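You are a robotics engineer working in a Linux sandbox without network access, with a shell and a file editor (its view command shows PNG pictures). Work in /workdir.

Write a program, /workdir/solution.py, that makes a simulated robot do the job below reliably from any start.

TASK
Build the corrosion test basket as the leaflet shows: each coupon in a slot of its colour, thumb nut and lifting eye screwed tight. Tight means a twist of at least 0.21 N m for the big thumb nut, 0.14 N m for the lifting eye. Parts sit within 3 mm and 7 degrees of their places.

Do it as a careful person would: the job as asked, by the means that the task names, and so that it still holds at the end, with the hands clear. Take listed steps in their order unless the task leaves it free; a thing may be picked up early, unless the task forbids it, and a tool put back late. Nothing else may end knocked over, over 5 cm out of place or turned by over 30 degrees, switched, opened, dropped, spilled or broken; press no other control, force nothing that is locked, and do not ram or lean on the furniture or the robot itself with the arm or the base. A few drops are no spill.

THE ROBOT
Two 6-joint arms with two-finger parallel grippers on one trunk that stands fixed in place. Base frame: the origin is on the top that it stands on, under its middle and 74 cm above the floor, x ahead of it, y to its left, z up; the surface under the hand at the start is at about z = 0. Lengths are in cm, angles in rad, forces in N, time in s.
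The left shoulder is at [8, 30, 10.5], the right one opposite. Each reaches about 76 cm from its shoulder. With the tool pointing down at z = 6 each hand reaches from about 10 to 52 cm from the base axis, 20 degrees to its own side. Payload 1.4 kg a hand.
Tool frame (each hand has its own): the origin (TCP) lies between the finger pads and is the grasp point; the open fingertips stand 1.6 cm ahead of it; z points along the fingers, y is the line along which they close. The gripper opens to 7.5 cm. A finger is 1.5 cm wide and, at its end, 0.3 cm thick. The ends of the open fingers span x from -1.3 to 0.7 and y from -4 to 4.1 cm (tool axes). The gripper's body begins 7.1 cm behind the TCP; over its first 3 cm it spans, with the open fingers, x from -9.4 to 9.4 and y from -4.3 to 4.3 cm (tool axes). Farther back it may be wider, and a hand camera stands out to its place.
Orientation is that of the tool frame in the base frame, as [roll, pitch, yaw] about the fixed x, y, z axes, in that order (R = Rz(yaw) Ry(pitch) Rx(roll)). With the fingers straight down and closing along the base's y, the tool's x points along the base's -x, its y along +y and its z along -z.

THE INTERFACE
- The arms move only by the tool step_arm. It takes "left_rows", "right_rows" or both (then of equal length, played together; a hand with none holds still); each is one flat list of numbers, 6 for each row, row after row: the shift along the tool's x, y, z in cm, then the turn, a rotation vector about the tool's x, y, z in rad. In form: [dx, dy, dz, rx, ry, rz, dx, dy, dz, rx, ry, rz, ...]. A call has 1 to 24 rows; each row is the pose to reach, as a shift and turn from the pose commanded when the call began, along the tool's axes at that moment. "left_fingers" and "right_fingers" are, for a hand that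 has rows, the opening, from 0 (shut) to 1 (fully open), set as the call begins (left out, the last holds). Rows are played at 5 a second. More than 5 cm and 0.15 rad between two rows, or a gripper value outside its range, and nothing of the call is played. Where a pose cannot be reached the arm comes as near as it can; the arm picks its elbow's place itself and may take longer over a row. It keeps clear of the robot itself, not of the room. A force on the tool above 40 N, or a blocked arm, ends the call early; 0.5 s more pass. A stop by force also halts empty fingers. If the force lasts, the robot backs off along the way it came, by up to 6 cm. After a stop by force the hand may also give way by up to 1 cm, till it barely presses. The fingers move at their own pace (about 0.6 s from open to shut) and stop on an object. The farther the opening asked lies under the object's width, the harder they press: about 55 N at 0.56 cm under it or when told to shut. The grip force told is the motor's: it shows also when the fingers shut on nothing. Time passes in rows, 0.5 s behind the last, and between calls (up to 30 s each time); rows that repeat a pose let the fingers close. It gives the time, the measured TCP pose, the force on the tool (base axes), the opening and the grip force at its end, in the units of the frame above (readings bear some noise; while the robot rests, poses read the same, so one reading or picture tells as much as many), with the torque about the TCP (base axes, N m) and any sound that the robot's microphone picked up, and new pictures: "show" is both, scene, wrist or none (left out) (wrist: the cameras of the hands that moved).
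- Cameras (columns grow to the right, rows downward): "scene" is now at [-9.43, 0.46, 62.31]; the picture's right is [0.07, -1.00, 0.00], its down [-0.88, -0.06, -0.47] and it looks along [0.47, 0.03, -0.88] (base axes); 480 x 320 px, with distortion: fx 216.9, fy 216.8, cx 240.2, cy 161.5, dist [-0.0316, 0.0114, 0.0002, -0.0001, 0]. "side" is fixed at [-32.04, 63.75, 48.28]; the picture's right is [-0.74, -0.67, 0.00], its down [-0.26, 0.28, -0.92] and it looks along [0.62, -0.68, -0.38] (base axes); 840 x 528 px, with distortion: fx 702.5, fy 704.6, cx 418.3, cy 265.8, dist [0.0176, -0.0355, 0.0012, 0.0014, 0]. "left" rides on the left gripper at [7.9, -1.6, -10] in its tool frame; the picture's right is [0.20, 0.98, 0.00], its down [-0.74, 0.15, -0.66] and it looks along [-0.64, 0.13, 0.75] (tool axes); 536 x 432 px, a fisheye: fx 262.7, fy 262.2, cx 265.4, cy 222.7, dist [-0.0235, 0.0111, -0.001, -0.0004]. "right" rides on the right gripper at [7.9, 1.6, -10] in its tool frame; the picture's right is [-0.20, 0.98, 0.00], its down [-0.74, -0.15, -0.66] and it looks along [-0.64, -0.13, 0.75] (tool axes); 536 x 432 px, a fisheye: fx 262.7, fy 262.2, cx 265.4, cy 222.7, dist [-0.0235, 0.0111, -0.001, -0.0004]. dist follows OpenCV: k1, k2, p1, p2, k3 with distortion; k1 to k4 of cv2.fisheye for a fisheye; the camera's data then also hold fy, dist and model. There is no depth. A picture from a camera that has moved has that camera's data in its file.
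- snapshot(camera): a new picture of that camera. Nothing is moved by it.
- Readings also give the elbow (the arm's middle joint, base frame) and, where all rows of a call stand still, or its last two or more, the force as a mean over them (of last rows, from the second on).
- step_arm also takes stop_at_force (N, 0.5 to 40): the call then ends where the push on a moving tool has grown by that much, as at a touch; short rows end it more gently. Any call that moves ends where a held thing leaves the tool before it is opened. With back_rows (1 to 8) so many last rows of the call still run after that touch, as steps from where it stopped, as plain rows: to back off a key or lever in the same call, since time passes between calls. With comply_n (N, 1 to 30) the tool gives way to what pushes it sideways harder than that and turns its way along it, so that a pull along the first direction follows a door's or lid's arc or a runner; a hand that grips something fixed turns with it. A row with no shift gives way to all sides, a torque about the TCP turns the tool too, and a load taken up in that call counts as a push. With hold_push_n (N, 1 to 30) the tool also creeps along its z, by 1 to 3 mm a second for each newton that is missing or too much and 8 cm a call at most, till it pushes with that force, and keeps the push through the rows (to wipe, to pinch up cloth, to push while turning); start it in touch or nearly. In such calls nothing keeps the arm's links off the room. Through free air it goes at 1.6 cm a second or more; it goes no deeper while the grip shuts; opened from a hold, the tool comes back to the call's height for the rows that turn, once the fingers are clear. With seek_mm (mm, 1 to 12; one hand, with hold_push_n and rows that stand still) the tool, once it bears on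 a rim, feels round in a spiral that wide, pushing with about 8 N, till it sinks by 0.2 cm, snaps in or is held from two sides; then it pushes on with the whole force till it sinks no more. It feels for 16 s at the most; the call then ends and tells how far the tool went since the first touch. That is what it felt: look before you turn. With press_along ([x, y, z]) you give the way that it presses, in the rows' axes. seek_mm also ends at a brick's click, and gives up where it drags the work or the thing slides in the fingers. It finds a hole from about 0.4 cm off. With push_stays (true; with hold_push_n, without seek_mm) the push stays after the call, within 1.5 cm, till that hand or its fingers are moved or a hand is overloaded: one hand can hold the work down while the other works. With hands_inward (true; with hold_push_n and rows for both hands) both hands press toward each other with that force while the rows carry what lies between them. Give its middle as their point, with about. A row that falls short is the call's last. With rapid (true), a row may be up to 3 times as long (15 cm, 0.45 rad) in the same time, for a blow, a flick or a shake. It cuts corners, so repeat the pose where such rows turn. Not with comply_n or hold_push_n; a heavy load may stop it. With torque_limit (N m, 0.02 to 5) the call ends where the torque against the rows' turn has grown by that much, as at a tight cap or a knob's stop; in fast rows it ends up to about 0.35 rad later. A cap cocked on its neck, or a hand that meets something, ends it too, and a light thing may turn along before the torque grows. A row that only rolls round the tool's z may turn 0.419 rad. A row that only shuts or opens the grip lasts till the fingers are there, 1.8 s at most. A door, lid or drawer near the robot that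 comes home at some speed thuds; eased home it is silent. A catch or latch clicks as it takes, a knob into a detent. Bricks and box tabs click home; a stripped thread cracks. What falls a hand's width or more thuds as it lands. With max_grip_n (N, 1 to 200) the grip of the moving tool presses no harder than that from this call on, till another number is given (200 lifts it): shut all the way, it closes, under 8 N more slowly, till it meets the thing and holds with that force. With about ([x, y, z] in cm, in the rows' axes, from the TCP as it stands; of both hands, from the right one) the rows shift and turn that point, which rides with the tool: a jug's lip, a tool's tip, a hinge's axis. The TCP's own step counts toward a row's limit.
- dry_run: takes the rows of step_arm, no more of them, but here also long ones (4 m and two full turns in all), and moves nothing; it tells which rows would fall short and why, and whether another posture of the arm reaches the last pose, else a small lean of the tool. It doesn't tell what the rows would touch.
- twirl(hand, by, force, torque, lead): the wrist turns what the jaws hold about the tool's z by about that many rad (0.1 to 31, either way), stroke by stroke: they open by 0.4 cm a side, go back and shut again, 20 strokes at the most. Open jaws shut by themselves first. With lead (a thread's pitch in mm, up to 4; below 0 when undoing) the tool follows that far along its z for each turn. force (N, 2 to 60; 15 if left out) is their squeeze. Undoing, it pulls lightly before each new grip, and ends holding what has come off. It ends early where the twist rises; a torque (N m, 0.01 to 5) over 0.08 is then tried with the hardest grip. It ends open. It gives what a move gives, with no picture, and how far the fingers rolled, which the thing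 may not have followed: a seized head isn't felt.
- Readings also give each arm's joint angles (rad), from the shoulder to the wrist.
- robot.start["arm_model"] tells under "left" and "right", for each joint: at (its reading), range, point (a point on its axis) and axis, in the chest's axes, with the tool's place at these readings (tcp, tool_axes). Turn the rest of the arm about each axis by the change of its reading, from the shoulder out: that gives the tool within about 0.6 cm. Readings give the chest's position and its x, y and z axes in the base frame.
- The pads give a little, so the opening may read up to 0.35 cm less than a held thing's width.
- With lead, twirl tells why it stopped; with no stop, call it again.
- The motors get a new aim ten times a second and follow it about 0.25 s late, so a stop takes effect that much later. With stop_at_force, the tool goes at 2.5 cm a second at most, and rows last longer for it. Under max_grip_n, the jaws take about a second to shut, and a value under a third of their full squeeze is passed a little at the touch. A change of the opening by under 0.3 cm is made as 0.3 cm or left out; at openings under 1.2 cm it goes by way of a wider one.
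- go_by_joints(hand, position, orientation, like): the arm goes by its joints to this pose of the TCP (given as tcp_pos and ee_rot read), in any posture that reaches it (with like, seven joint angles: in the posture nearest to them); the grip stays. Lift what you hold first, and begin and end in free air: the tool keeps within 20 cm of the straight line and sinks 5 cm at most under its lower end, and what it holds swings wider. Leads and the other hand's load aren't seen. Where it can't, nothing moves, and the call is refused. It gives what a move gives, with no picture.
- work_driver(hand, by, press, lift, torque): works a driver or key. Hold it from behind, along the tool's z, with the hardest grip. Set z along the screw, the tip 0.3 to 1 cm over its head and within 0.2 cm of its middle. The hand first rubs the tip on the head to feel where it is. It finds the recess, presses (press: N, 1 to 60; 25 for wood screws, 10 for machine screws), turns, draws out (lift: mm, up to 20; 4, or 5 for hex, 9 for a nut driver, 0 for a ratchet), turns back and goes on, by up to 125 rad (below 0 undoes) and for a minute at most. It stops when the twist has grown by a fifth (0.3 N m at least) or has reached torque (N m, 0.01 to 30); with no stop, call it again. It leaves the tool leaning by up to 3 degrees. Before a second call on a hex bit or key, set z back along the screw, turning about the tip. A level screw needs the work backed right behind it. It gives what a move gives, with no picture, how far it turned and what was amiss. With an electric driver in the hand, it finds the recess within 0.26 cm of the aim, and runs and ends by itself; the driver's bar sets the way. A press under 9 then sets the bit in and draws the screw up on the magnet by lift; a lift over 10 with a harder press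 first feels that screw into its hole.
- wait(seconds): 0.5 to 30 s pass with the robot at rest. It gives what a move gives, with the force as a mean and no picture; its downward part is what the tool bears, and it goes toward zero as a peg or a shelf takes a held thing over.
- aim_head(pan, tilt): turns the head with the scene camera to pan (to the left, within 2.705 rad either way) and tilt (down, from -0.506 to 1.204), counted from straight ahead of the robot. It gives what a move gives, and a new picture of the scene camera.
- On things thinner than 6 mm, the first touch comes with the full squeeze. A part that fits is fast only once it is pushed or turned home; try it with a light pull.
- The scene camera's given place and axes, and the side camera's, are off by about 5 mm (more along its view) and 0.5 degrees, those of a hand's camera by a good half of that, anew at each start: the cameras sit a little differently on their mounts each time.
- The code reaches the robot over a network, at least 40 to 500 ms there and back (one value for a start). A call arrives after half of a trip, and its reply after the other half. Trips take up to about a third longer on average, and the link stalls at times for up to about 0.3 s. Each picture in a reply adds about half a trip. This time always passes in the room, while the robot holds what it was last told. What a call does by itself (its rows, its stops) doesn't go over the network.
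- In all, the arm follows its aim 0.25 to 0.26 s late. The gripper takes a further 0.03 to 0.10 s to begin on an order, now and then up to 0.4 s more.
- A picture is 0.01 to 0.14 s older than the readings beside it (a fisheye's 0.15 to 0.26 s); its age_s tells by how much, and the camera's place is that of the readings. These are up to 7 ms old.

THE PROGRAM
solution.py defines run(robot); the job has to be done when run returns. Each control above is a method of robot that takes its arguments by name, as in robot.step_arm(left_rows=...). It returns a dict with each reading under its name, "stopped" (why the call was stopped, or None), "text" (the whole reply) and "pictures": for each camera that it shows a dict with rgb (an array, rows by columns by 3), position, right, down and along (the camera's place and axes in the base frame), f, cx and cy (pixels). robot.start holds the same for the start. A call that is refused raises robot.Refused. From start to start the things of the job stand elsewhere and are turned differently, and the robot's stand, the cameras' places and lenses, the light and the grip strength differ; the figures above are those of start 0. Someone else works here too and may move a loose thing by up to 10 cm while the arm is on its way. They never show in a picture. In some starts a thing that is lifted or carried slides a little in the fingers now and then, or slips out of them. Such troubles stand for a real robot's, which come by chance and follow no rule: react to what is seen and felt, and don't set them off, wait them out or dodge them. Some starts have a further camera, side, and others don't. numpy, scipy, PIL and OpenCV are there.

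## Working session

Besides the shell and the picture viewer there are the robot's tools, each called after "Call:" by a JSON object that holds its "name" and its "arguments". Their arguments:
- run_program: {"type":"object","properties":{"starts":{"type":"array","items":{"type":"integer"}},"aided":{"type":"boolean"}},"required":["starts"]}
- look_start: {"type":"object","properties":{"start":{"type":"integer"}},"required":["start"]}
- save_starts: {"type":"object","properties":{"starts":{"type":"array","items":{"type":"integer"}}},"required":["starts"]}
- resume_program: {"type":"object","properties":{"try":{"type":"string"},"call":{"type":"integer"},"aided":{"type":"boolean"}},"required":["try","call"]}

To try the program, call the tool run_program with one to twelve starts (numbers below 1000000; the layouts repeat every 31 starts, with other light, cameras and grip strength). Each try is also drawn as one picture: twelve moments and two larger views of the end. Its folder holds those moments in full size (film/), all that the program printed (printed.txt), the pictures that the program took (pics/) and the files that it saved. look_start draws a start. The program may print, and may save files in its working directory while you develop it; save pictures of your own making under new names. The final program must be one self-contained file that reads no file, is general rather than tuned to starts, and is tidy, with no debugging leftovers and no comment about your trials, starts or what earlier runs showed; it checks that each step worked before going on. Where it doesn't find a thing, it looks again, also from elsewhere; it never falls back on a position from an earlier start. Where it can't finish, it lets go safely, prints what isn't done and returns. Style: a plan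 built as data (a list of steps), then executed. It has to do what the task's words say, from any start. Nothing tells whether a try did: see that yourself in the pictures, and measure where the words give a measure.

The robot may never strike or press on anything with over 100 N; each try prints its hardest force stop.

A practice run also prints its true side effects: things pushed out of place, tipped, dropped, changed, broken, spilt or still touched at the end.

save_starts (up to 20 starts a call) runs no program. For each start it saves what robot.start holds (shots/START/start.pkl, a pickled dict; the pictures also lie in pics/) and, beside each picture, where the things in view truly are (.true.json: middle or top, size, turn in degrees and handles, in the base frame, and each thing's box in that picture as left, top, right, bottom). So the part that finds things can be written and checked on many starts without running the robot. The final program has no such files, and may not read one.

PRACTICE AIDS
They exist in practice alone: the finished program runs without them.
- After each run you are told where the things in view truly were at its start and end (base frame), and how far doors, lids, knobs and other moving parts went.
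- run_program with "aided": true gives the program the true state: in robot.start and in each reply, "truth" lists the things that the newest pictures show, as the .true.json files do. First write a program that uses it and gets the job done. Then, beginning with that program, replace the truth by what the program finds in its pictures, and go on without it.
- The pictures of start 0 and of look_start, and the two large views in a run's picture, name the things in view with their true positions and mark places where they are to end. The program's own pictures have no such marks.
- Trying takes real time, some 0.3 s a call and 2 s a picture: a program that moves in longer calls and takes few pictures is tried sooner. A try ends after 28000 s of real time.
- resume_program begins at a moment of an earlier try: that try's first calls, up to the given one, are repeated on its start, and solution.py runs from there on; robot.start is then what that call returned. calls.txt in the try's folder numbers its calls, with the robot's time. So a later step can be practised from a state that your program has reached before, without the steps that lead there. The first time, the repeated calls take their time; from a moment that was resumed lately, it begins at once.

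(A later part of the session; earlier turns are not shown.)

```bash
cd /workdir; ls runs | tail -20; wc -l src/*; for n in 63 71 80 70 66; do echo "== $n"; grep TROUBLE runs/029_start$n/log.txt | cut -c1-220 | head -20; done
```

```text
027_start3
027_start4
027_start5
027_start6
027_start8
028_start1
028_start29
028_start3
028_start5
029_start63
029_start66
029_start67
029_start68
029_start70
029_start71
029_start72
029_start74
029_start75
029_start80
029_start91
    79 src/a_geom.py
    83 src/b_kin.py
   162 src/c_vision.py
    65 src/d_fit.py
   274 src/e1_parts.py
   125 src/e2_survey.py
    76 src/e3_fallen.py
   201 src/f_arm.py
   173 src/g_bench.py
   329 src/h_plan.py
   209 src/i_sight.py
   408 src/j_skills.py
    45 src/k_job.py
  2229 total
== 63
[ 446  857.9] TROUBLE no hand can turn the eye
[ 448  861.3] TROUBLE no hand can turn the eye
[ 450  864.3] TROUBLE no hand can turn the eye
[ 452  867.2] TROUBLE no hand can turn the eye
[ 454  870.2] TROUBLE no hand can turn the eye
[ 456  873.2] TROUBLE no hand can turn the eye
== 71
[ 489  955.2] TROUBLE the nut is not seen in its place
[ 613 1192.4] TROUBLE the eye is not seen in its place
[ 711 1432.3] TROUBLE cannot make out the foot
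[ 713 1436.3] TROUBLE no hand can turn the eye
[ 715 1439.3] TROUBLE no hand can turn the eye
[ 717 1442.3] TROUBLE no hand can turn the eye
[ 719 1445.3] TROUBLE no hand can turn the eye
== 80
[  71  196.9] TROUBLE the left arm was stopped: out of reach
[  72  198.0] TROUBLE the right arm was stopped: out of reach
[  73  199.1] TROUBLE the right arm was stopped: out of reach
[  74  200.2] TROUBLE the right arm was stopped: out of reach
[  75  201.2] TROUBLE the right arm was stopped: out of reach
[  76  202.3] TROUBLE the right arm was stopped: out of reach
== 70
[  82  181.5] TROUBLE the sleeve sticks on the rod
[ 169  333.0] TROUBLE the coupon 2 is not seen in its place
[ 197  392.4] TROUBLE the coupon 2 is not seen in its place
[ 309  676.0] TROUBLE cannot find the coupon 2
[ 367  832.5] TROUBLE cannot find the coupon 2
[ 375  859.8] TROUBLE the fingers missed the coupon 2
[ 450 1044.2] TROUBLE cannot find the coupon 2
== 66
[  91  218.8] TROUBLE the sleeve sticks on the rod
[  98  230.0] TROUBLE the sleeve sticks on the rod
[ 428  843.4] TROUBLE the right arm was stopped: stopped in row 17 (right hand): the arm was blocked (arm near the robot's body); the commanded pose is now the measured one
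[ 432  848.4] TROUBLE the right arm was stopped: out of reach
[ 439  857.8] TROUBLE the right arm was stopped: out of reach
[ 578 1132.1] TROUBLE the right arm was stopped: stopped in row 7 (right hand): the held thing left the tool; the commanded pose is now the measured one
[ 666 1305.1] TROUBLE the eye does not go into its place
[ 726 1412.0] TROUBLE the eye does not go into its place
```

```bash
cd /workdir; cat src/h_plan.py
```

```text
# ---------------------------------------------------------------- choosing grips

PAD = np.array([0.05, 0.0, 1.1])
YAWS = np.arange(24) * 15 * DEG


# A part's weight (N), and after how many steps of yaw it looks the same again.
TRAITS = {"foot": (12.3, 24), "carrier": (3.3, 24), "sleeve": (0.0, 1), "coupon": (0.3, 12), "guard": (0.4, 1),
          "keeper": (1.0, 8), "washer": (0.0, 1), "nut": (0.4, 1), "eye": (0.4, 1)}


class Handle:
    """Ways to hold a kind of part where it is so wide: for each height and lean, one at each yaw of the tool.

    The heights are the fingertips' on a part that stands. With clearance they are the pads', and the fingers reach
    no farther than that past the axis of a part that lies. Keyed parts are held at those yaws only."""

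    def __init__(self, kind, heights, width, keyed=range(24), leans=range(-30, 51, 10), clearance=None, final=True):
        self.width, self.final = width, final
        self.weight, self.symmetry = TRAITS[kind]
        self.squeeze = 60 if self.weight > 1.5 else 35
        self.hover = KINDS[kind][1][-1][-1] - min(heights) + 1.2
        self.press = 0.4 * (kind == "washer" or (clearance or 1) < 0.6)
        holds = [self.hold(height, lean * DEG, clearance) for height in heights for lean in leans]
        self.holds = np.array([[at(0, 0, 0, yaw) @ hold for yaw in YAWS] for hold in holds])
        balls = hand_balls("left", width + 1.8)
        points = balls[:, :3] @ np.swapaxes(self.holds[..., :3, :3], -1, -2) + self.holds[..., None, :3, 3]
        room = distances(points, np.array(Thing(kind, kind, np.eye(4)).blocks())).min(-1) - balls[:, 3]
        self.usable = (room / needed_room(balls)).min(-1) > 0.7
        self.usable[:, [i for i in range(24) if i not in keyed]] = False

    @staticmethod
    def hold(height, lean, clearance):
        T = tool(height * UP, 0, lean) @ pose(-PAD)
        if clearance is None:
            return moved(T, (0.45 * np.cos(lean) + 0.62 * abs(np.sin(lean))) * UP)
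        reach = np.max(np.sign(lean) * apply(T, FINGER_BALLS[:, :3])[:, 0] + FINGER_BALLS[:, 3])
        return moved(T, (-np.sign(lean) * max(reach + 0.07 - clearance, 0), 0, 0))

    def fits(self, gap):
        """Whether fingers that have shut to this gap hold the part."""
        return gap > 0.06 and abs(gap - self.width + 0.08) < 0.35


def needed_room(balls):
    """The fingertips may come closer to things than the rest of the hand."""
    return 0.12 + 0.07 * np.linalg.norm(balls[:, :3] - PAD, axis=1) * (balls[:, 2] < 0.5)


STANDING_HANDLES = {
    "foot": Handle("foot", [10.5], 0.8),
    "carrier": Handle("carrier", [2.05], 2.4, leans=(-25, -20, -15, 0, 15, 30, 45)),
    "sleeve": Handle("sleeve", [2.3], 1.8),
    "coupon": Handle("coupon", [5.4], 0.3, (0, 12), range(-30, 51, 5)),
    "guard": Handle("guard", [5.6], 1.0),
    "keeper": Handle("keeper", [1.05], 2.4),
    "washer": Handle("washer", [0.1], 2.5),
    "nut": Handle("nut", [0.25], 3.2),
}
ACROSS = [sign * lean for sign in (1, -1) for lean in (50, 57, 65, 75, 90, 105, 120)]
LYING_HANDLES = {
    "sleeve": [Handle("sleeve", [2.9], 1.8, (6, 18), ACROSS, 0.9)],
    "coupon": [Handle("coupon", [5.9, 3.5], 2.0, (6, 18), ACROSS, 0.15), Handle("coupon", [5.9], 0.3, (0, 12), ACROSS, 1.0)],
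    "guard": [Handle("guard", [5.9, 3.8, 1.5], 1.0, (6, 18), ACROSS, 0.5)],
    "eye": [Handle("eye", [EYE_RING], 3.1, (6, 18), (80, 85, 90, 100, 110), np.inf),
            Handle("eye", [0.9], 2.1, (5, 6, 7, 17, 18, 19), (*range(-140, -59, 10), *range(60, 141, 10)), np.inf, False)],
}
TURNING_HANDLES = {"nut": STANDING_HANDLES["nut"], "eye": Handle("eye", [0.8], 2.1, (0, 12), range(-10, 21, 5), np.inf)}
STROKE_GAP = 5.2
BEST_STATION = np.array([21.0, 1.0])


def penalty(merit):
    """What a grip of this merit costs when ways of doing the whole job are compared."""
    return (2.6 - merit) ** 2 + 8 * max(1 - merit, 0) if merit else 50


class Goal:
    """A pose for a part on a bearer (None: the bench), reached from rise above. No grip for it beats its worth."""

    def __init__(self, T, bearer, rise, worth=3.0):
        self.pose, self.bearer, self.rise, self.worth = T, bearer, rise, worth
        self.merits = {}


class Grip:
    """An arm, a handle, one of its holds (the tool's pose in the part's axes), and the part's pose and bearer to be."""

    def __init__(self, merit, arm=None, handle=None, hold=None, goal=None, bearer=None):
        self.merit, self.arm, self.handle, self.hold, self.goal, self.bearer = merit, arm, handle, hold, goal, bearer


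def best_of(grips):
    return max(grips, key=lambda grip: grip.merit, default=Grip(0.0))


class Planner:
    """Finds the arm and the grip that suit a part both where it is and where it is to go."""

    def __init__(self, bench):
        self.bench = bench

    def merits(self, arm, thing, tools, width, spare, rise):
        """How well each tool pose suits a grip of this width, opened by spare, reached from rise above; 0: not at all."""
        slack = np.minimum(arm.slack(tools), arm.slack(moved(tools, rise * UP)))
        merits, reached = np.zeros(len(tools)), slack > 0.04
        if reached.any():
            balls = np.r_[hand_balls(arm.side, width + spare), finger_balls(width)]
            room = self.bench.room(tools[reached], balls, self.bench.obstacles(arm, self.bench.family(thing)))
            ratio = room / needed_room(balls)
            tips, rest = ratio[:, balls[:, 2] > 0.5].min(1), ratio[:, balls[:, 2] <= 0.5].min(1)
            lean = np.arccos(np.clip(-tools[reached, 2, 2], -1, 1))
            ease = np.minimum(slack[reached] / 0.2, 1) + np.minimum(rest / 2, 1) + 0.6 - 0.5 * lean
            merits[reached] = np.maximum(ease, 0) * np.clip((rest - 0.4) / 0.5, 0, 1) ** 2 * (tips > 0.3)
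        return merits

    def rate(self, arm, thing, handle, T, rise, wanted, spare):
        """The merits of the handle's wanted holds on the thing at pose T."""
        merits = np.zeros(wanted.shape)
        merits[wanted] = self.merits(arm, thing, T @ handle.holds[wanted], handle.width, spare, rise)
        return merits

    @staticmethod
    def handles(thing, T):
        return LYING_HANDLES[thing.kind] if tilt_of(T) > 0.3 else [STANDING_HANDLES[thing.kind]]

    def picks(self, arm, thing, handle, T, wanted=True):
        return self.rate(arm, thing, handle, T, 3.0 if tilt_of(T) > 0.3 else handle.hover, handle.usable & wanted, 1.8)

    def places(self, arm, thing, handle, goal):
        """The merits of the handle's holds at the goal, for each turn of the part that looks the same there."""
        if (arm, handle) not in goal.merits:
            shifts = range(0, 24, handle.symmetry if goal.bearer else 24)
            wanted = np.any([np.roll(handle.usable, shift, 1) for shift in shifts], 0) & (handle.final or not goal.bearer)
            merits = np.minimum(self.rate(arm, thing, handle, goal.pose, goal.rise, wanted, 0.9), goal.worth)
            goal.merits[arm, handle] = np.array([np.roll(merits, -shift, 1) for shift in shifts])
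        return goal.merits[arm, handle]

    def direct(self, thing, goals, T=None):
        """The best grip for taking the thing from where it is, or from the pose T, straight to one of the goals."""
        T, grips = thing.grounded if T is None else T, []
        for arm in self.bench.arms.values() if goals else ():
            for handle in self.handles(thing, T):
                places = [self.places(arm, thing, handle, goal) for goal in goals]
                picks = self.picks(arm, thing, handle, T, np.concatenate(places).any(0))
                for goal, merits in zip(goals, places):
                    least = np.minimum(picks, merits)
                    merits = (least > 0) * (0.7 * least + 0.15 * (picks + merits))
                    turn, row, yaw = np.unravel_index(merits.argmax(), merits.shape)
                    grips.append(Grip(min(merits.max(), goal.worth), arm, handle, handle.holds[row, yaw],
                                      goal.pose @ at(0, 0, 0, YAWS[turn * handle.symmetry]), goal.bearer))
        return best_of(grips)

    def as_held(self, thing, goal, rise):
        """Of the poses that look the same as the goal, the best one for a thing as it is held; None if none will do."""
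        goals = np.array([goal @ at(0, 0, 0, yaw) for yaw in YAWS[::thing.bearer.handle.symmetry]])
        merits = self.merits(thing.bearer, thing, goals @ inv(thing.local), thing.bearer.handle.width, 0.9, rise)
        return goals[merits.argmax()] if merits.any() else None

    def free_places(self, radius, but):
        """Places between the arms where a thing of this radius can stand, and the room around it there."""
        places = np.array([(x, y, 0.5) for x in np.arange(12, 42, 1.5) for y in np.arange(-24, 24.1, 1.5)])
        blocks = self.bench.obstacles(but=but)[1:]
        blocks[:, 5] = 0
        room = np.minimum(distances(places, blocks).min(1), self.bench.clutter[cells_of(places)] - 2) - radius
        return places[room > 1.2, :2], room[room > 1.2]

    def detour(self, thing, goals, aside=0.0):
        """The best grip for putting the thing down, at least aside from the first goal, where it can go on from."""
        radius = max(thing.shape[0][4], 2.5, thing.shape[-1][-1] / 2)
        spots, room = self.free_places(radius, self.bench.family(thing))
        reach = np.array([np.linalg.norm(spots - shoulder[:2], axis=1) for shoulder in SHOULDERS.values()])
        order = np.argsort(np.maximum(reach.max(0), 38) - 2 * np.minimum(room, 6))
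        best, tried = Grip(0.0), []
        for spot in spots[order]:
            if len(tried) == 12 or best.merit > 1.5:
                break
            if norm(spot - goals[0].pose[:2, 3]) > aside and all(norm(spot - other) > 5 for other in tried):
                tried.append(spot)
                stops = [Goal(T, None, 3.0, 0.85 * self.direct(thing, goals, T).merit)
                         for yaw in YAWS[::2] for T in at_rest(thing.kind, at(*spot, 0, yaw))]
                best = best_of([best, self.direct(thing, [stop for stop in stops if stop.worth > best.merit])])
        return best

    def way(self, thing, goal):
        """The first grip on the thing's way to the goal: straight there, or by a seat in the rack or the bench."""
        rack, goals = self.bench.things["rack"], [goal]
        if self.direct(thing, goals).merit < 1.2 and thing.kind in ("coupon", "guard"):
            taken = [part.local[:3, 3] for part in self.bench.borne_by(rack)]
            goals += [Goal(rack.pose @ seat, rack, 2.2, 0.85 * self.direct(thing, [goal], rack.pose @ seat).merit)
                      for kind, seat in RACK_SEATS.values()
                      if kind == thing.kind and all(norm(seat[:3, 3] - place) > 1 for place in taken)]
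        grip = self.direct(thing, goals)
        return best_of([grip, self.detour(thing, goals)]) if grip.merit < 1.0 and thing.bearer is None else grip

    def choose(self, thing, goal):
        """The first grip on the best way to the goal, with either end for its top if the thing's ends are alike."""
        grip = self.way(thing, goal)
        if thing.lying and thing.kind in REVERSIBLE:
            thing.reverse()
            other = self.way(thing, goal)
            if other.merit > grip.merit:
                return other
            thing.reverse()
        return grip

    def stroke(self, thing, T):
        """The best arm and hold for half turns of a part at T; the hold is the one in the middle of the stroke."""
        handle, grips = TURNING_HANDLES[thing.kind], []
        for arm in self.bench.arms.values():
            wanted = np.tile(handle.usable.any(1)[:, None], 24)
            merits = self.rate(arm, thing, handle, T, 0.0, wanted, STROKE_GAP - handle.width)
            merits = np.min([np.roll(merits, shift, 1) for shift in range(-6, 7)], 0)
            grips.append(Grip(merits.max(), arm, handle, handle.holds.reshape(-1, 4, 4)[merits.argmax()]))
        return best_of(grips)

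    def viewpoints(self, thing, arms):
        """Arms and tool poses for a clear look at a thing, the best first and each well apart from the others."""
        bench, target, options = self.bench, thing.middle, []
        solids = [solid for other in bench.things.values() if other.root is not thing.root for solid in other.solids(other.pose)]
        marks = apply(thing.pose, thing.balls()[:, :3]) + 0.5 * UP if thing.lying else target[None] + 0.5 * UP
        back = {"rack": 17, "foot": 15, "carrier": 11, "keeper": 11}.get(thing.kind, 8) + 4 * (not thing.sighted)
        for arm in arms:
            choices = np.array([(yaw, lean) for yaw in range(-90, 91, 15) for lean in range(0, 61, 10)]) * DEG
            tools = np.array([tool(target, heading(arm.side, target) + yaw, lean) @ at(0, 0, -back) for yaw, lean in choices])
            slack = arm.slack(tools)
            room = bench.room(tools, bench.balls(arm, Arm.OPEN), bench.obstacles(arm)).min(1)
            merit = (np.minimum(slack / 0.3, 1) + np.minimum(room / 4, 1) - 0.2 * np.abs(choices[:, 0])
                     - np.abs(choices[:, 1] - 0.35) - 0.02 * norm(target - SHOULDERS[arm.side]) - 0.6 * arm.parked)
            for i in np.flatnonzero((slack > 0.08) & (room > 2.3)):
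                unseen = np.mean([hidden((tools[i] @ arm.mount)[:3, 3], marks, solids, margin) for margin in (0.2, 1.0)])
                options.append((merit[i] - 4 * unseen, arm, tools[i]))
        chosen = []
        for _, arm, T in sorted(options, key=lambda option: -option[0]):
            if all(norm((T @ arm.mount - S @ other.mount)[:3, 3]) > 9 for other, S in chosen):
                chosen.append((arm, T))
        return chosen

    def aiming_poses(self, arm, thing, entry):
        """Tool poses near the part's entry from which the camera sees past what the hand holds, the best first.

        The end of a slender part should show against the bare bench."""
        bench, options = self.bench, []
        asides = (7.5, 10.5, 13.5) if thing.shape[0][4] > 3 else (0.5, 2.5, 4.0, 5.5)
        standing = [solid for other in bench.things.values() if not other.held for solid in other.solids(other.pose)]
        shifts = [polar(aside, yaw, rise) for aside in asides for yaw in YAWS[::2] for rise in (1.6, 3.0)]
        tools = np.array([moved(entry, shift) @ inv(thing.local) for shift in shifts])
        room = bench.room(tools, bench.balls(arm, arm.gap), bench.obstacles(arm)).min(1)
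        marks = [polar(5.6, yaw, 2.0) for yaw in YAWS[::2]] + [z * UP for z in (6, 9, 12, 14.5)]
        marks = np.r_[apply(bench.things["foot"].pose, marks), [entry[:3, 3]] * 4]
        for T, shift, slack, free in zip(tools, shifts, arm.slack(tools), room):
            if slack > 0.03 and free > 0.3:
                camera = T @ arm.mount
                solids = [solid_at(T, solid) for solid in hand_solids(arm.gap)] + thing.solids(T @ thing.local)
                ahead = apply(inv(camera), marks)
                clear = ~hidden(camera[:3, 3], marks, solids, 0.2) & (np.hypot(*ahead.T[:2]) < 1.1 * ahead[:, 2])
                merit = 5 * min(clear.mean(), 0.75) + min(slack / 0.2, 1) + min(free, 1) - 0.13 * norm(shift)
                if thing.kind in ("coupon", "guard"):
                    ends = apply(T @ thing.local, np.outer([-1.5, -0.7, 0, 1, 2.5], UP))
                    merit -= hidden(camera[:3, 3], ends, standing, 0.4).mean()
                    merit -= hidden(camera[:3, 3], 3 * ends[:3] - 2 * camera[:3, 3], standing, 0.4).mean()
                options.append((merit, T))
        chosen = []
        for _, T in sorted(options, key=lambda option: -option[0]):
            if all(norm((T - other)[:3, 3]) > 3 for other in chosen):
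                chosen.append(T)
        return chosen

    def rehearse(self, steps, station, limit):
        """The cost of the steps with the foot at this station; gives up at the limit."""
        things, cost = self.bench.things, 0.0
        before = [(thing, thing.local, thing.bearer) for thing in things.values()]
        things["foot"].local = station
        for step in steps:
            if cost >= limit:
                break
            thing = things[step.part]
            goal = Goal(things[step.on].pose @ step.seat, things[step.on], step.depth + 0.8)
            if step.action == "screw":
                merit = self.stroke(thing, goal.pose).merit
            else:
                merit = self.direct(thing, [goal]).merit
                by_detour = 0.45 * max(merits.max() for merits in goal.merits.values())
                if merit < by_detour and thing.bearer is None:
                    liftable = max(self.picks(arm, thing, handle, thing.grounded).max() for arm, handle in goal.merits)
                    merit = max(merit, min(0.45 * liftable, by_detour))
            thing.local, thing.bearer = step.seat, things[step.on]
            cost += penalty(merit)
        for thing, local, bearer in before:
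            thing.local, thing.bearer = local, bearer
        return cost

    def clearing(self, steps):
        """A part that lies where the foot would stand best, and a grip that moves it aside; None if there is none."""
        things = self.bench.things
        gap = lambda step: norm(things[step.part].middle[:2] - BEST_STATION) - things[step.part].shape[0][4]
        for step in sorted((step for step in steps if step.action == "fit"), key=gap):
            thing = things[step.part]
            if thing.bearer is None and gap(step) < 9:
                goal = Goal(at(*BEST_STATION) @ step.seat, things[step.on], step.depth + 0.8)
                grip = self.detour(thing, [goal], 11 + thing.shape[0][4])
                if grip.merit > 0.85:
                    return thing, grip
        return None

    def station(self, steps):
        """Where to build: a grip that moves the foot there (None where it stands well as it is), and the cost."""
        foot = self.bench.things["foot"]
        spots, room = self.free_places(6.0, [foot])
        left, right = (np.linalg.norm(spots - shoulder[:2], axis=1) for shoulder in SHOULDERS.values())
        awkward = (np.maximum(left - 35, 0) + np.maximum(right - 32, 0) + np.maximum(26 - np.minimum(left, right), 0)
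                   + np.maximum(18 - spots[:, 0], 0) + np.maximum(3 - room, 0))
        best, least, tried = None, self.rehearse(steps, foot.pose, np.inf) - 1.0, []
        for spot in spots[np.argsort(awkward)]:
            if len(tried) >= (5 if least < 5.5 else 12 if least < 9 else 30):
                break
            if all(norm(spot - other) > 3.5 for other in tried):
                tried.append(spot)
                for yaws in YAWS.reshape(6, 4).T:
                    grips = [self.direct(foot, [Goal(at(*spot, 0, yaw_of(foot.pose) + yaw), None, 5.5)]) for yaw in yaws]
                    options = [(0.3 * penalty(grip.merit), grip) for grip in grips if grip.merit]
                    if options:
                        cost, grip = min(options, key=lambda pair: pair[0] + self.rehearse(steps[:1], pair[1].goal, np.inf))
                        cost += self.rehearse(steps, grip.goal, least - cost)
                        if cost < least:
                            best, least = grip, cost
        return best, least
```

```bash
cd /workdir; cat src/j_skills.py src/k_job.py
```

```text
# ---------------------------------------------------------------- handling the parts

PECKS = [np.zeros(3)] * 2 + [polar(radius, i * 2 * PI / count + radius) for radius, count in ((0.17, 6), (0.33, 8))
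                             for i in range(count)]
PITCH, RACK_DEPTH = 0.125, 1.4
ATTEMPTS = 6
WIGGLES = np.array([0, 2, -2, 4, -4, 6, -6, 9, -9]) * DEG


class Builder:
    """Carries out the steps of the plan."""

    def __init__(self, robot, plan):
        self.bench, self.plan = Bench(robot), plan
        self.eyes, self.planner = Eyes(self.bench), Planner(self.bench)
        self.things, self.arms = self.bench.things, list(self.bench.arms.values())
        self.backdrop = None

    # ------------------------------------------------------------ finding things

    def calibrate(self, step):
        """Finds how the cameras sit on the hands, and takes the arms out of the head's view."""
        for arm in self.arms:
            if not arm.parked:
                if not self.eyes.find_mount(arm, arm.look()):
                    self.eyes.find_mount(arm, arm.look())
                arm.follow(np.linspace(arm.joints, PARKED * [0, 1, 1, 1, 1, 1], 6)[1:])
                self.bench.park(arm)

    def find(self, step):
        """Finds everything, has a close look at it, and numbers the coupons like the slots of their colours."""
        self.survey([name for name in LOOKS if name not in self.things or not self.things[name].sighted])
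        small = sorted(("sleeve", "nut", "eye"), key=lambda name: -self.things[name].middle[1])
        left = [name for name in small if self.things[name].middle[1] > 0]
        orders = {}
        for name in ["keeper", "carrier", "foot", *left, "rack", *small[len(left):]]:
            arm, view = self.locate(self.things[name])
            if name in ("carrier", "rack"):
                orders[name] = self.sort_by_metal(arm, view, self.things[name])
        coupons = [thing for thing in self.things.values() if thing.kind == "coupon"]
        for slot, seat in zip(orders["carrier"], [coupons[i].local for i in orders["rack"]]):
            coupons[slot].local = seat

    def sort_by_metal(self, arm, view, thing):
        """The numbers of the two copper, the two brass and the two steel slots or coupons."""
        tints = self.eyes.tints(arm, view, thing)
        for arm, T in self.planner.viewpoints(thing, self.arms)[1:5] + [(None, None)]:
            redness, greenness = tints.T
            by_redness = np.argsort(-redness)
            order = sorted(by_redness[:4], key=lambda i: greenness[i] - redness[i]) + list(by_redness[4:])
            if -np.diff(redness[by_redness])[3] > 0.25 and np.diff((greenness - redness)[order])[1] > 0.08 and np.isfinite(tints).all():
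                return [int(i) for pair in np.reshape(order, (3, 2)) for i in sorted(pair)]
            if arm:
                self.bench.go(arm, T)
                view = self.eyes.look(arm, thing)
                if self.eyes.see(arm, view, thing):
                    fresh = self.eyes.tints(arm, view, thing)
                    tints = np.where(np.isnan(fresh), tints, fresh)
        raise Trouble(f"cannot tell the colours on the {thing.name}")

    def survey(self, names, doubted=()):
        """Finds these things roughly by their colours, less readily at the doubted places."""
        missing, best = list(names), {name: (0.2, None) for name in names}
        for number, survey in enumerate(self.eyes.outlooks()):
            survey.explain([row for thing in self.things.values() if thing.root.name not in missing for row in thing.blocks()])
            for name in list(missing):
                discs = [part for part in self.bench.family(self.things[name]) if part.kind in ("carrier", "keeper")] \
                    if name == "foot" and name in self.things else []
                for T, likeness in survey.candidates(name, max([part.middle[2] for part in discs], default=None)):
                    likeness *= 0.5 ** sum(norm(T[:2, 3] - place) < 2.5 for place in doubted)
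                    if likeness > best[name][0]:
                        best[name] = likeness, T @ at(0, 0, 0, yaw_of(self.things[name].pose) if discs else 0)
                if best[name][1] is not None:
                    thing = self.bench.add(name, at_rest(name, best[name][1])[0])
                    survey.explain([row for member in self.bench.family(thing) for row in member.blocks()])
                if best[name][0] > 0.5:
                    missing.remove(name)
            if number == 0 and len(names) == len(LOOKS):
                self.bench.clutter, self.backdrop = survey.clutter(), survey
            if not missing:
                break
        lost = [name for name in names if best[name][1] is None]
        if lost:
            raise Trouble("cannot find the " + ", ".join(lost))

    def look_at(self, thing, arms, tries=2):
        """Looks at a thing from above, and from elsewhere if it is not seen. Returns the arm and its view, or None."""
        for arm, T in self.planner.viewpoints(thing, arms)[:tries]:
            self.bench.go(arm, T, None if self.bench.borne_by(arm) else Arm.OPEN)
            view = self.eyes.look(arm, thing)
            if self.eyes.see(arm, view, thing):
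                return arm, view
            if self.eyes.survey().is_bare(thing.middle):
                break
        return None

    def locate(self, thing):
        """Has a close look at a thing on the bench, and searches for it if it is not where it was."""
        doubted = []
        for attempt in range(5):
            if attempt and thing.kind in RESTS:
                return self.hunt(thing)
            if attempt:
                self.survey([thing.name], doubted[1:])
            seen = self.look_at(thing, self.arms)
            if seen:
                return seen
            doubted.append(thing.middle[:2])
        raise Trouble(f"cannot make out the {thing.name}")

    def inspect(self, thing, xy):
        """Looks at a place from two sides. Returns an arm and its view if the small part is there, however it lies."""
        flat = np.array([row for row in self.bench.obstacles(but=[thing]) if max(row[3:5]) > 5 and 0.5 < row[6] < 4])
        tops = [0.0, *flat[distances(np.r_[xy, 1.0], flat) < 4, 6]]
        self.bench.add(thing.name, at_rest(thing.kind, at(*xy, max(tops)))[0])
        surveys = []
        for arm, T in self.planner.viewpoints(thing, self.arms)[:2]:
            self.bench.go(arm, T, Arm.OPEN)
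            surveys.append(self.eyes.single_out(self.eyes.survey(arm), thing, 0.25))
        T, match = Silhouettes(thing.kind, surveys).find(xy, tops, 4.0) if surveys else (None, 0.0)
        if match < 0.3:
            return None
        self.bench.add(thing.name, T)
        return (arm, surveys[-1].view) if self.eyes.see(arm, surveys[-1].view, thing) else self.look_at(thing, self.arms)

    def hunt(self, thing):
        """Searches the bench for a small part, by the patches of its colours. If that is in vain, its note stays."""
        noted, last, tried = (thing.local, thing.bearer, thing.posture), thing.middle, []
        for number, survey in enumerate(self.eyes.outlooks()):
            self.eyes.single_out(survey, thing, 0.5)
            places = patches(survey, thing.kind, last, None if number else self.backdrop)[:2 if number else 3]
            for xy in places + [last[:2]]:
                if all(norm(xy - other) > 3 for other in tried):
                    tried.append(xy)
                    seen = self.inspect(thing, xy)
                    if seen:
                        return seen
                    thing.local, thing.bearer, thing.posture = noted
        raise Trouble(f"cannot find the {thing.name}")

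    def review(self):
        """Finds again whatever has left its place on the bench."""
        scene = self.eyes.survey()
        gone = [thing for thing in self.bench.borne_by(None) if scene.is_bare(thing.middle)]
        large = [thing.name for thing in gone if thing.kind not in RESTS]
        if large:
            self.survey(large)
        for thing in gone:
            self.locate(thing)

    # ------------------------------------------------------------ taking and leaving

    def pick(self, thing, grip):
        """Takes hold of a thing and lifts it, unless it turns out to be elsewhere."""
        arm, handle, planned = grip.arm, grip.handle, thing.pose
        arm.handle, rise = handle, 3.0 if thing.lying else handle.hover
        target = inv(grip.bearer.pose) @ grip.goal if grip.bearer else grip.goal
        self.bench.go(arm, moved(planned @ grip.hold, rise * UP), handle.width + 1.8)
        if not self.eyes.see(arm, self.eyes.look(arm, thing), thing.root):
            self.locate(thing.root)
            return
        change = twist(inv(planned) @ thing.pose)
        if norm(change[:3]) > 1.2 or norm(change[3:]) > 0.2:
            return
        T = thing.pose @ grip.hold
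        if not arm.aim_known:
            arm.settle(moved(T, rise * UP), PAD, 1.0)
        arm.straight(moved(T, handle.press * UP), moved(T, rise * UP), pace=0.8)
        arm.settle(moved(T, handle.press * UP), PAD, 0.15)
        if handle.press:
            arm.straight(moved(T, -handle.press * UP), moved(T, handle.press * UP), pace=0.3)
        arm.fingers(0, handle.squeeze, 5)
        thing.origin, thing.target = (thing.local if thing.bearer else thing.grounded, thing.bearer), (target, grip.bearer)
        off = twist(inv(arm.pose) @ thing.pose @ grip.hold) * [1, 0, 1, 0, 1, 0]
        thing.local, thing.bearer, arm.load = pose(off[:3], off[3:]) @ inv(grip.hold), arm, handle.weight
        if not handle.fits(arm.gap):
            raise Trouble(f"the fingers missed the {thing.name}")
        arm.straight(moved(arm.pose, 3.0 * UP), pace=0.7)

    def check_hold(self, thing):
        """Makes sure that the hand still has the thing, and sees how. Returns the picture."""
        arm = thing.bearer
        view = arm.look()
        if not arm.handle.fits(arm.gap):
            raise Trouble(f"the {thing.name} has slipped out of the fingers")
        self.eyes.see(arm, view, thing)
        return view

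    def let_go(self, thing):
        """Opens the fingers where the thing rests at its target, and backs away."""
        arm, handle, T = thing.bearer, thing.bearer.handle, thing.bearer.pose
        arm.load = 0.0
        arm.play([arm.command_for(arm.joints)[0]] * 2)
        arm.fingers(handle.width + 0.9, rows=2)
        thing.local, thing.bearer = thing.target
        self.bench.withdraw(arm, T, handle.hover)

    def put_down(self, thing):
        """Leaves a held thing at its target, which is a seat in the rack or a place on the bench."""
        arm, (goal, bearer) = thing.bearer, thing.target
        if bearer:
            self.insert(thing, RACK_DEPTH)
            self.let_go(thing)
            return
        self.bench.go(arm, moved(goal, 3.0 * UP) @ inv(thing.local))
        self.check_hold(thing)
        T = goal @ inv(thing.local)
        arm.straight(moved(T, -0.25 * UP), moved(T, 3.0 * UP), pace=0.5)
        self.let_go(thing)
        self.locate(self.bench.add(thing.name, goal))

    def fetch(self, step):
        """Takes the step's part in a grip that suits its place, after putting it down more handily if need be."""
        thing, base = self.things[step.part], self.things[step.on]
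        for _ in range(8):
            if thing.held and thing.target[1] is base:
                T = self.planner.as_held(thing, base.pose @ step.seat, step.depth + 0.8)
                if T is not None:
                    thing.target = inv(base.pose) @ T, base
                    return
                thing.target = thing.origin
            if thing.held:
                self.put_down(thing)
            self.review()
            grip = self.planner.choose(thing, Goal(base.pose @ step.seat, base, step.depth + 0.8))
            if not grip.merit:
                self.locate(thing.root)
                raise Trouble(f"no grip suits the {thing.name}")
            self.pick(thing, grip)
        raise Trouble(f"cannot get hold of the {thing.name}")

    # ------------------------------------------------------------ putting together

    def take_aim(self, thing, depth):
        """Sees the held part and its place in one picture, and brings it over that place."""
        arm, (seat, base) = thing.bearer, thing.target
        before = base.pose
        for T in self.planner.aiming_poses(arm, thing, base.pose @ seat @ at(0, 0, depth))[:3]:
            self.bench.go(arm, T)
            if self.eyes.see(arm, self.check_hold(thing), base.root):
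                break
        else:
            if not self.look_at(base.root, [arm]):
                self.locate(base.root)
        if norm((base.pose - before)[:3, 3]) > 2.0:
            raise Trouble(f"the {base.name} has been moved")
        self.bench.approach(arm, base.pose @ seat @ at(0, 0, depth + 1.0) @ inv(thing.local))

    def push_to(self, arm, thing, seat, height, pace):
        """Lowers the held part along the upright of its seat; returns by how much it stays above that height."""
        now = apply(inv(seat), thing.pose[:3, 3])[2]
        arm.straight(seat @ at(0, 0, height) @ inv(thing.local), seat @ at(0, 0, now) @ inv(thing.local), pace)
        return apply(inv(seat), thing.pose[:3, 3])[2] - height

    def enter(self, arm, thing, seat, height):
        """Holds the part just above the height at which it meets its guide, and tries whether it goes in."""
        T = seat @ at(0, 0, height + 0.35) @ inv(thing.local)
        arm.straight(T, pace=1.0)
        arm.settle(T, thing.local[:3, 3], 0.1)
        return self.push_to(arm, thing, seat, height - 1.0, 0.25) < 0.62

    def insert(self, thing, depth, catch=0.0):
        """Lowers the held part into its place; where it does not go in at once, tries a little to each side."""
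        arm, (seat, base) = thing.bearer, thing.target
        for attempt, peck in enumerate(PECKS):
            if attempt < 2:
                self.take_aim(thing, depth)
            goal = moved(base.pose @ seat, peck)
            if self.enter(arm, thing, goal, depth):
                break
            self.push_to(arm, thing, goal, depth + 0.8, 0.6)
        else:
            raise Trouble(f"the {thing.name} does not go into its place")
        for height in np.arange(depth - 3.5, catch + 0.9, -2.5):
            short = self.push_to(arm, thing, goal, height, 0.8)
            if short > 1.0 and not catch and height + short < depth - 2.5:
                return  # It binds on the rod in the grip, and slides home when the fingers ease.
            if short > 1.0:
                raise Trouble(f"the {thing.name} sticks on the rod")
        if catch:
            goal = next((goal @ at(0, 0, 0, yaw) for yaw in WIGGLES
                         if self.enter(arm, thing, goal @ at(0, 0, 0, yaw), catch)), goal)
        if self.push_to(arm, thing, goal, -0.45, 0.5) > (1.1 if catch else 1.5):
            raise Trouble(f"the {thing.name} does not go home")

    def confirm(self, arm, thing):
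        """Makes sure that the thing is in its place; every other time that it is not seen there, searches for it."""
        if not (self.eyes.see(arm, arm.look(), thing) or self.look_at(thing, [arm], 3)):
            thing.mishaps += 1
            if thing.kind in RESTS and thing.mishaps % 2 == 0:
                self.hunt(thing)
            raise Trouble(f"the {thing.name} is not seen in its place")

    def fit(self, step):
        """Puts a part in its place."""
        thing = self.things[step.part]
        if thing.bearer is not self.things[step.on]:
            self.fetch(step)
            self.insert(thing, step.depth, step.catch)
            self.let_go(thing)
        self.confirm(min(self.arms, key=lambda arm: arm.parked), thing)

    def sweep(self, arm, frame, hold, start, end):
        """Takes the tool round the upright of frame, from one angle to another."""
        angles = np.linspace(start, end, int(abs(end - start) / 0.3) + 2)[1:]
        arm.follow([arm.solve(frame @ at(0, 0, 0, angle) @ hold) for angle in angles], rapid=True)

    def screw(self, step):
        """Screws the part down in half turns, with smaller steps as the twist rises, until it is well past tight."""
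        thing, base = self.things[step.part], self.things[step.on]
        grip = self.planner.stroke(thing, base.pose @ step.seat)
        if not grip.merit:
            raise Trouble(f"no hand can turn the {thing.name}")
        arm, hold, facing = grip.arm, grip.hold, np.arctan2(-grip.hold[0, 1], grip.hold[1, 1])
        arm.handle = grip.handle
        angle = wrap(yaw_of(inv(step.seat) @ thing.local) - facing, PI) if thing.kind == "eye" else PI / 2
        self.bench.go(arm, base.pose @ step.seat @ at(0, 0, 0, angle) @ hold, STROKE_GAP)
        if not self.eyes.see(arm, arm.look(), base):
            self.locate(base)
            raise Trouble(f"the {base.name} is not where it was")
        frame, torque, strained = base.pose @ step.seat, 0.0, 0.0
        arm.settle(frame @ at(0, 0, 0, angle) @ hold, PAD)
        for _ in range(int(2 * step.depth / PITCH) + 8):
            arm.fingers(0, 60, 3)
            while angle > 1e-6 - PI / 2:
                turn = min(PI / 4 if torque < 0.5 * step.torque else 0.14, angle + PI / 2)
                self.sweep(arm, frame, hold, angle, angle - turn)
                angle, torque = angle - turn, arm.twisting()
                thing.local = at(*thing.local[:3, 3], yaw_of(step.seat) + facing + angle)
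                strained = (strained + turn) * (torque > 1.2 * step.torque)
                if strained > 0.2 and (torque > step.torque + 0.15 or strained > 1.0):
                    arm.fingers(STROKE_GAP, rows=2)
                    thing.local[:3, 3] = step.seat[:3, 3]
                    self.bench.withdraw(arm, arm.pose, 3.0)
                    return self.confirm(arm, thing)
            arm.fingers(STROKE_GAP, rows=2)
            self.sweep(arm, frame, hold, angle, PI / 2)
            angle = PI / 2
        raise Trouble(f"the {thing.name} does not get tight")

    def stand(self, step):
        """Stands the foot where the hands can work on it, after making room for it if need be."""
        foot, rest = self.things[step.part], self.plan[self.plan.index(step) + 1:]
        for attempt in range(8):
            thing = self.bench.held()
            if thing:
                self.put_down(thing)
            if thing is foot:
                return
            self.review()
            grip, cost = self.planner.station(rest)
            in_the_way = self.planner.clearing(rest) if cost > 20 and attempt < 4 else None
            if not in_the_way and not grip:
                return
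            self.pick(*in_the_way or (foot, grip))
        raise Trouble("cannot get hold of the foot")

    # ------------------------------------------------------------ carrying out a step

    def recover(self, step):
        """Gets the hands clear after a mishap, and finds out what has become of the part that was held."""
        thing, arm = self.bench.held(), min(self.arms, key=lambda arm: arm.parked)
        places = [(local, bearer, bearer.pose @ local if bearer else local)
                  for local, bearer in ((thing.target, thing.origin) if thing else ())]
        under = [place for place in places if norm((place[2] - thing.pose)[:2, 3]) < 3.0]
        if thing and arm.handle.fits(arm.gap):
            rise = places[0][2][2, 3] + step.depth + 1.0 - thing.pose[2, 3]
            if under and rise > 0:
                arm.straight(moved(arm.pose, rise * UP), pace=0.8)
            return
        if thing:
            fallen, arm.load = at_rest(thing.kind, at(*thing.middle[:2], 0, yaw_of(thing.pose)))[0], 0.0
            thing.local, thing.bearer = under[0][:2] if under else (fallen, None)
            thing.mishaps += 1
            if thing.bearer is None:
                self.bench.add(thing.name, thing.local)
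        if arm.handle and not arm.parked:
            arm.fingers(max(arm.gap, arm.handle.width + 1.2))
            self.bench.withdraw(arm, arm.pose, arm.handle.hover)
        if thing and thing.kind in RESTS:
            if not (under and (thing.bearer is None or thing.mishaps % 2) and self.look_at(thing, [arm])):
                self.hunt(thing)
        elif thing and not (under and self.look_at(thing, [arm])):
            self.locate(self.bench.add(thing.name, fallen))

    def perform(self, step):
        """Carries out a step, and tries again after a mishap."""
        for attempt in range(ATTEMPTS):
            try:
                if attempt:
                    self.recover(step)
                return getattr(self, step.action)(step)
            except Trouble:
                if attempt == ATTEMPTS - 1:
                    raise

    def finish(self, step):
        """Puts back whatever is still held, and takes both hands away."""
        thing = self.bench.held()
        if thing:
            thing.target = thing.origin
            self.put_down(thing)
        for arm in self.arms:
            self.bench.park(arm)


# ---------------------------------------------------------------- the plan

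class Step:
    """One thing to do. seat is the part's place on the part that it goes on.

    It meets its guide at depth above the seat, and a pin or the rods' tips at catch above it."""

    def __init__(self, action, part, on=None, seat=None, depth=0.0, catch=0.0, torque=None):
        self.action, self.part, self.on, self.seat = action, part, on, seat
        self.depth, self.catch, self.torque = depth, catch, torque


PLAN = [
    Step("calibrate", "cameras"),
    Step("find", "parts"),
    Step("stand", "foot"),
    Step("fit", "carrier", "foot", at(0, 0, 1.5), depth=13.3, catch=1.5),
    Step("fit", "sleeve", "foot", at(0, 0, 5.1), depth=9.7),
    *[Step("fit", f"coupon {i + 1}", "carrier", at(*polar(SLOT_RADIUS, i * PI / 3, 0.4), i * PI / 3), depth=1.4)
      for i in range(6)],
    *[Step("fit", f"guard rod {i + 1}", "carrier", at(*polar(HOLE_RADIUS, angle, 0.4)), depth=1.4)
      for i, angle in enumerate(HOLE_ANGLES)],
    Step("fit", "keeper", "foot", at(0, 0, 9.1), depth=5.7, catch=0.9),
    Step("fit", "washer", "foot", at(0, 0, 11.5), depth=3.3),
    Step("fit", "nut", "foot", at(0, 0, 12.85), depth=1.95),
    Step("screw", "nut", "foot", at(0, 0, 12.0), depth=0.85, torque=0.21),
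    Step("fit", "eye", "foot", at(0, 0, 14.1), depth=0.7),
    Step("screw", "eye", "foot", at(0, 0, 13.6), depth=0.5, torque=0.14),
]
CLEAR_HANDS = Step("finish", "hands")


def run(robot):
    builder, to_do = Builder(robot, PLAN), list(PLAN)
    try:
        while to_do:
            builder.perform(to_do[0])
            del to_do[0]
        print("The basket is built, with the thumb nut and the lifting eye tight.")
    except Trouble as trouble:
        print(f"Stopped: {trouble}. Not done: " + ", ".join(f"{step.action} {step.part}" for step in to_do) + ".")
    try:
        builder.perform(CLEAR_HANDS)
    except Trouble as trouble:
        print(f"The hands are not clear: {trouble}.")
```

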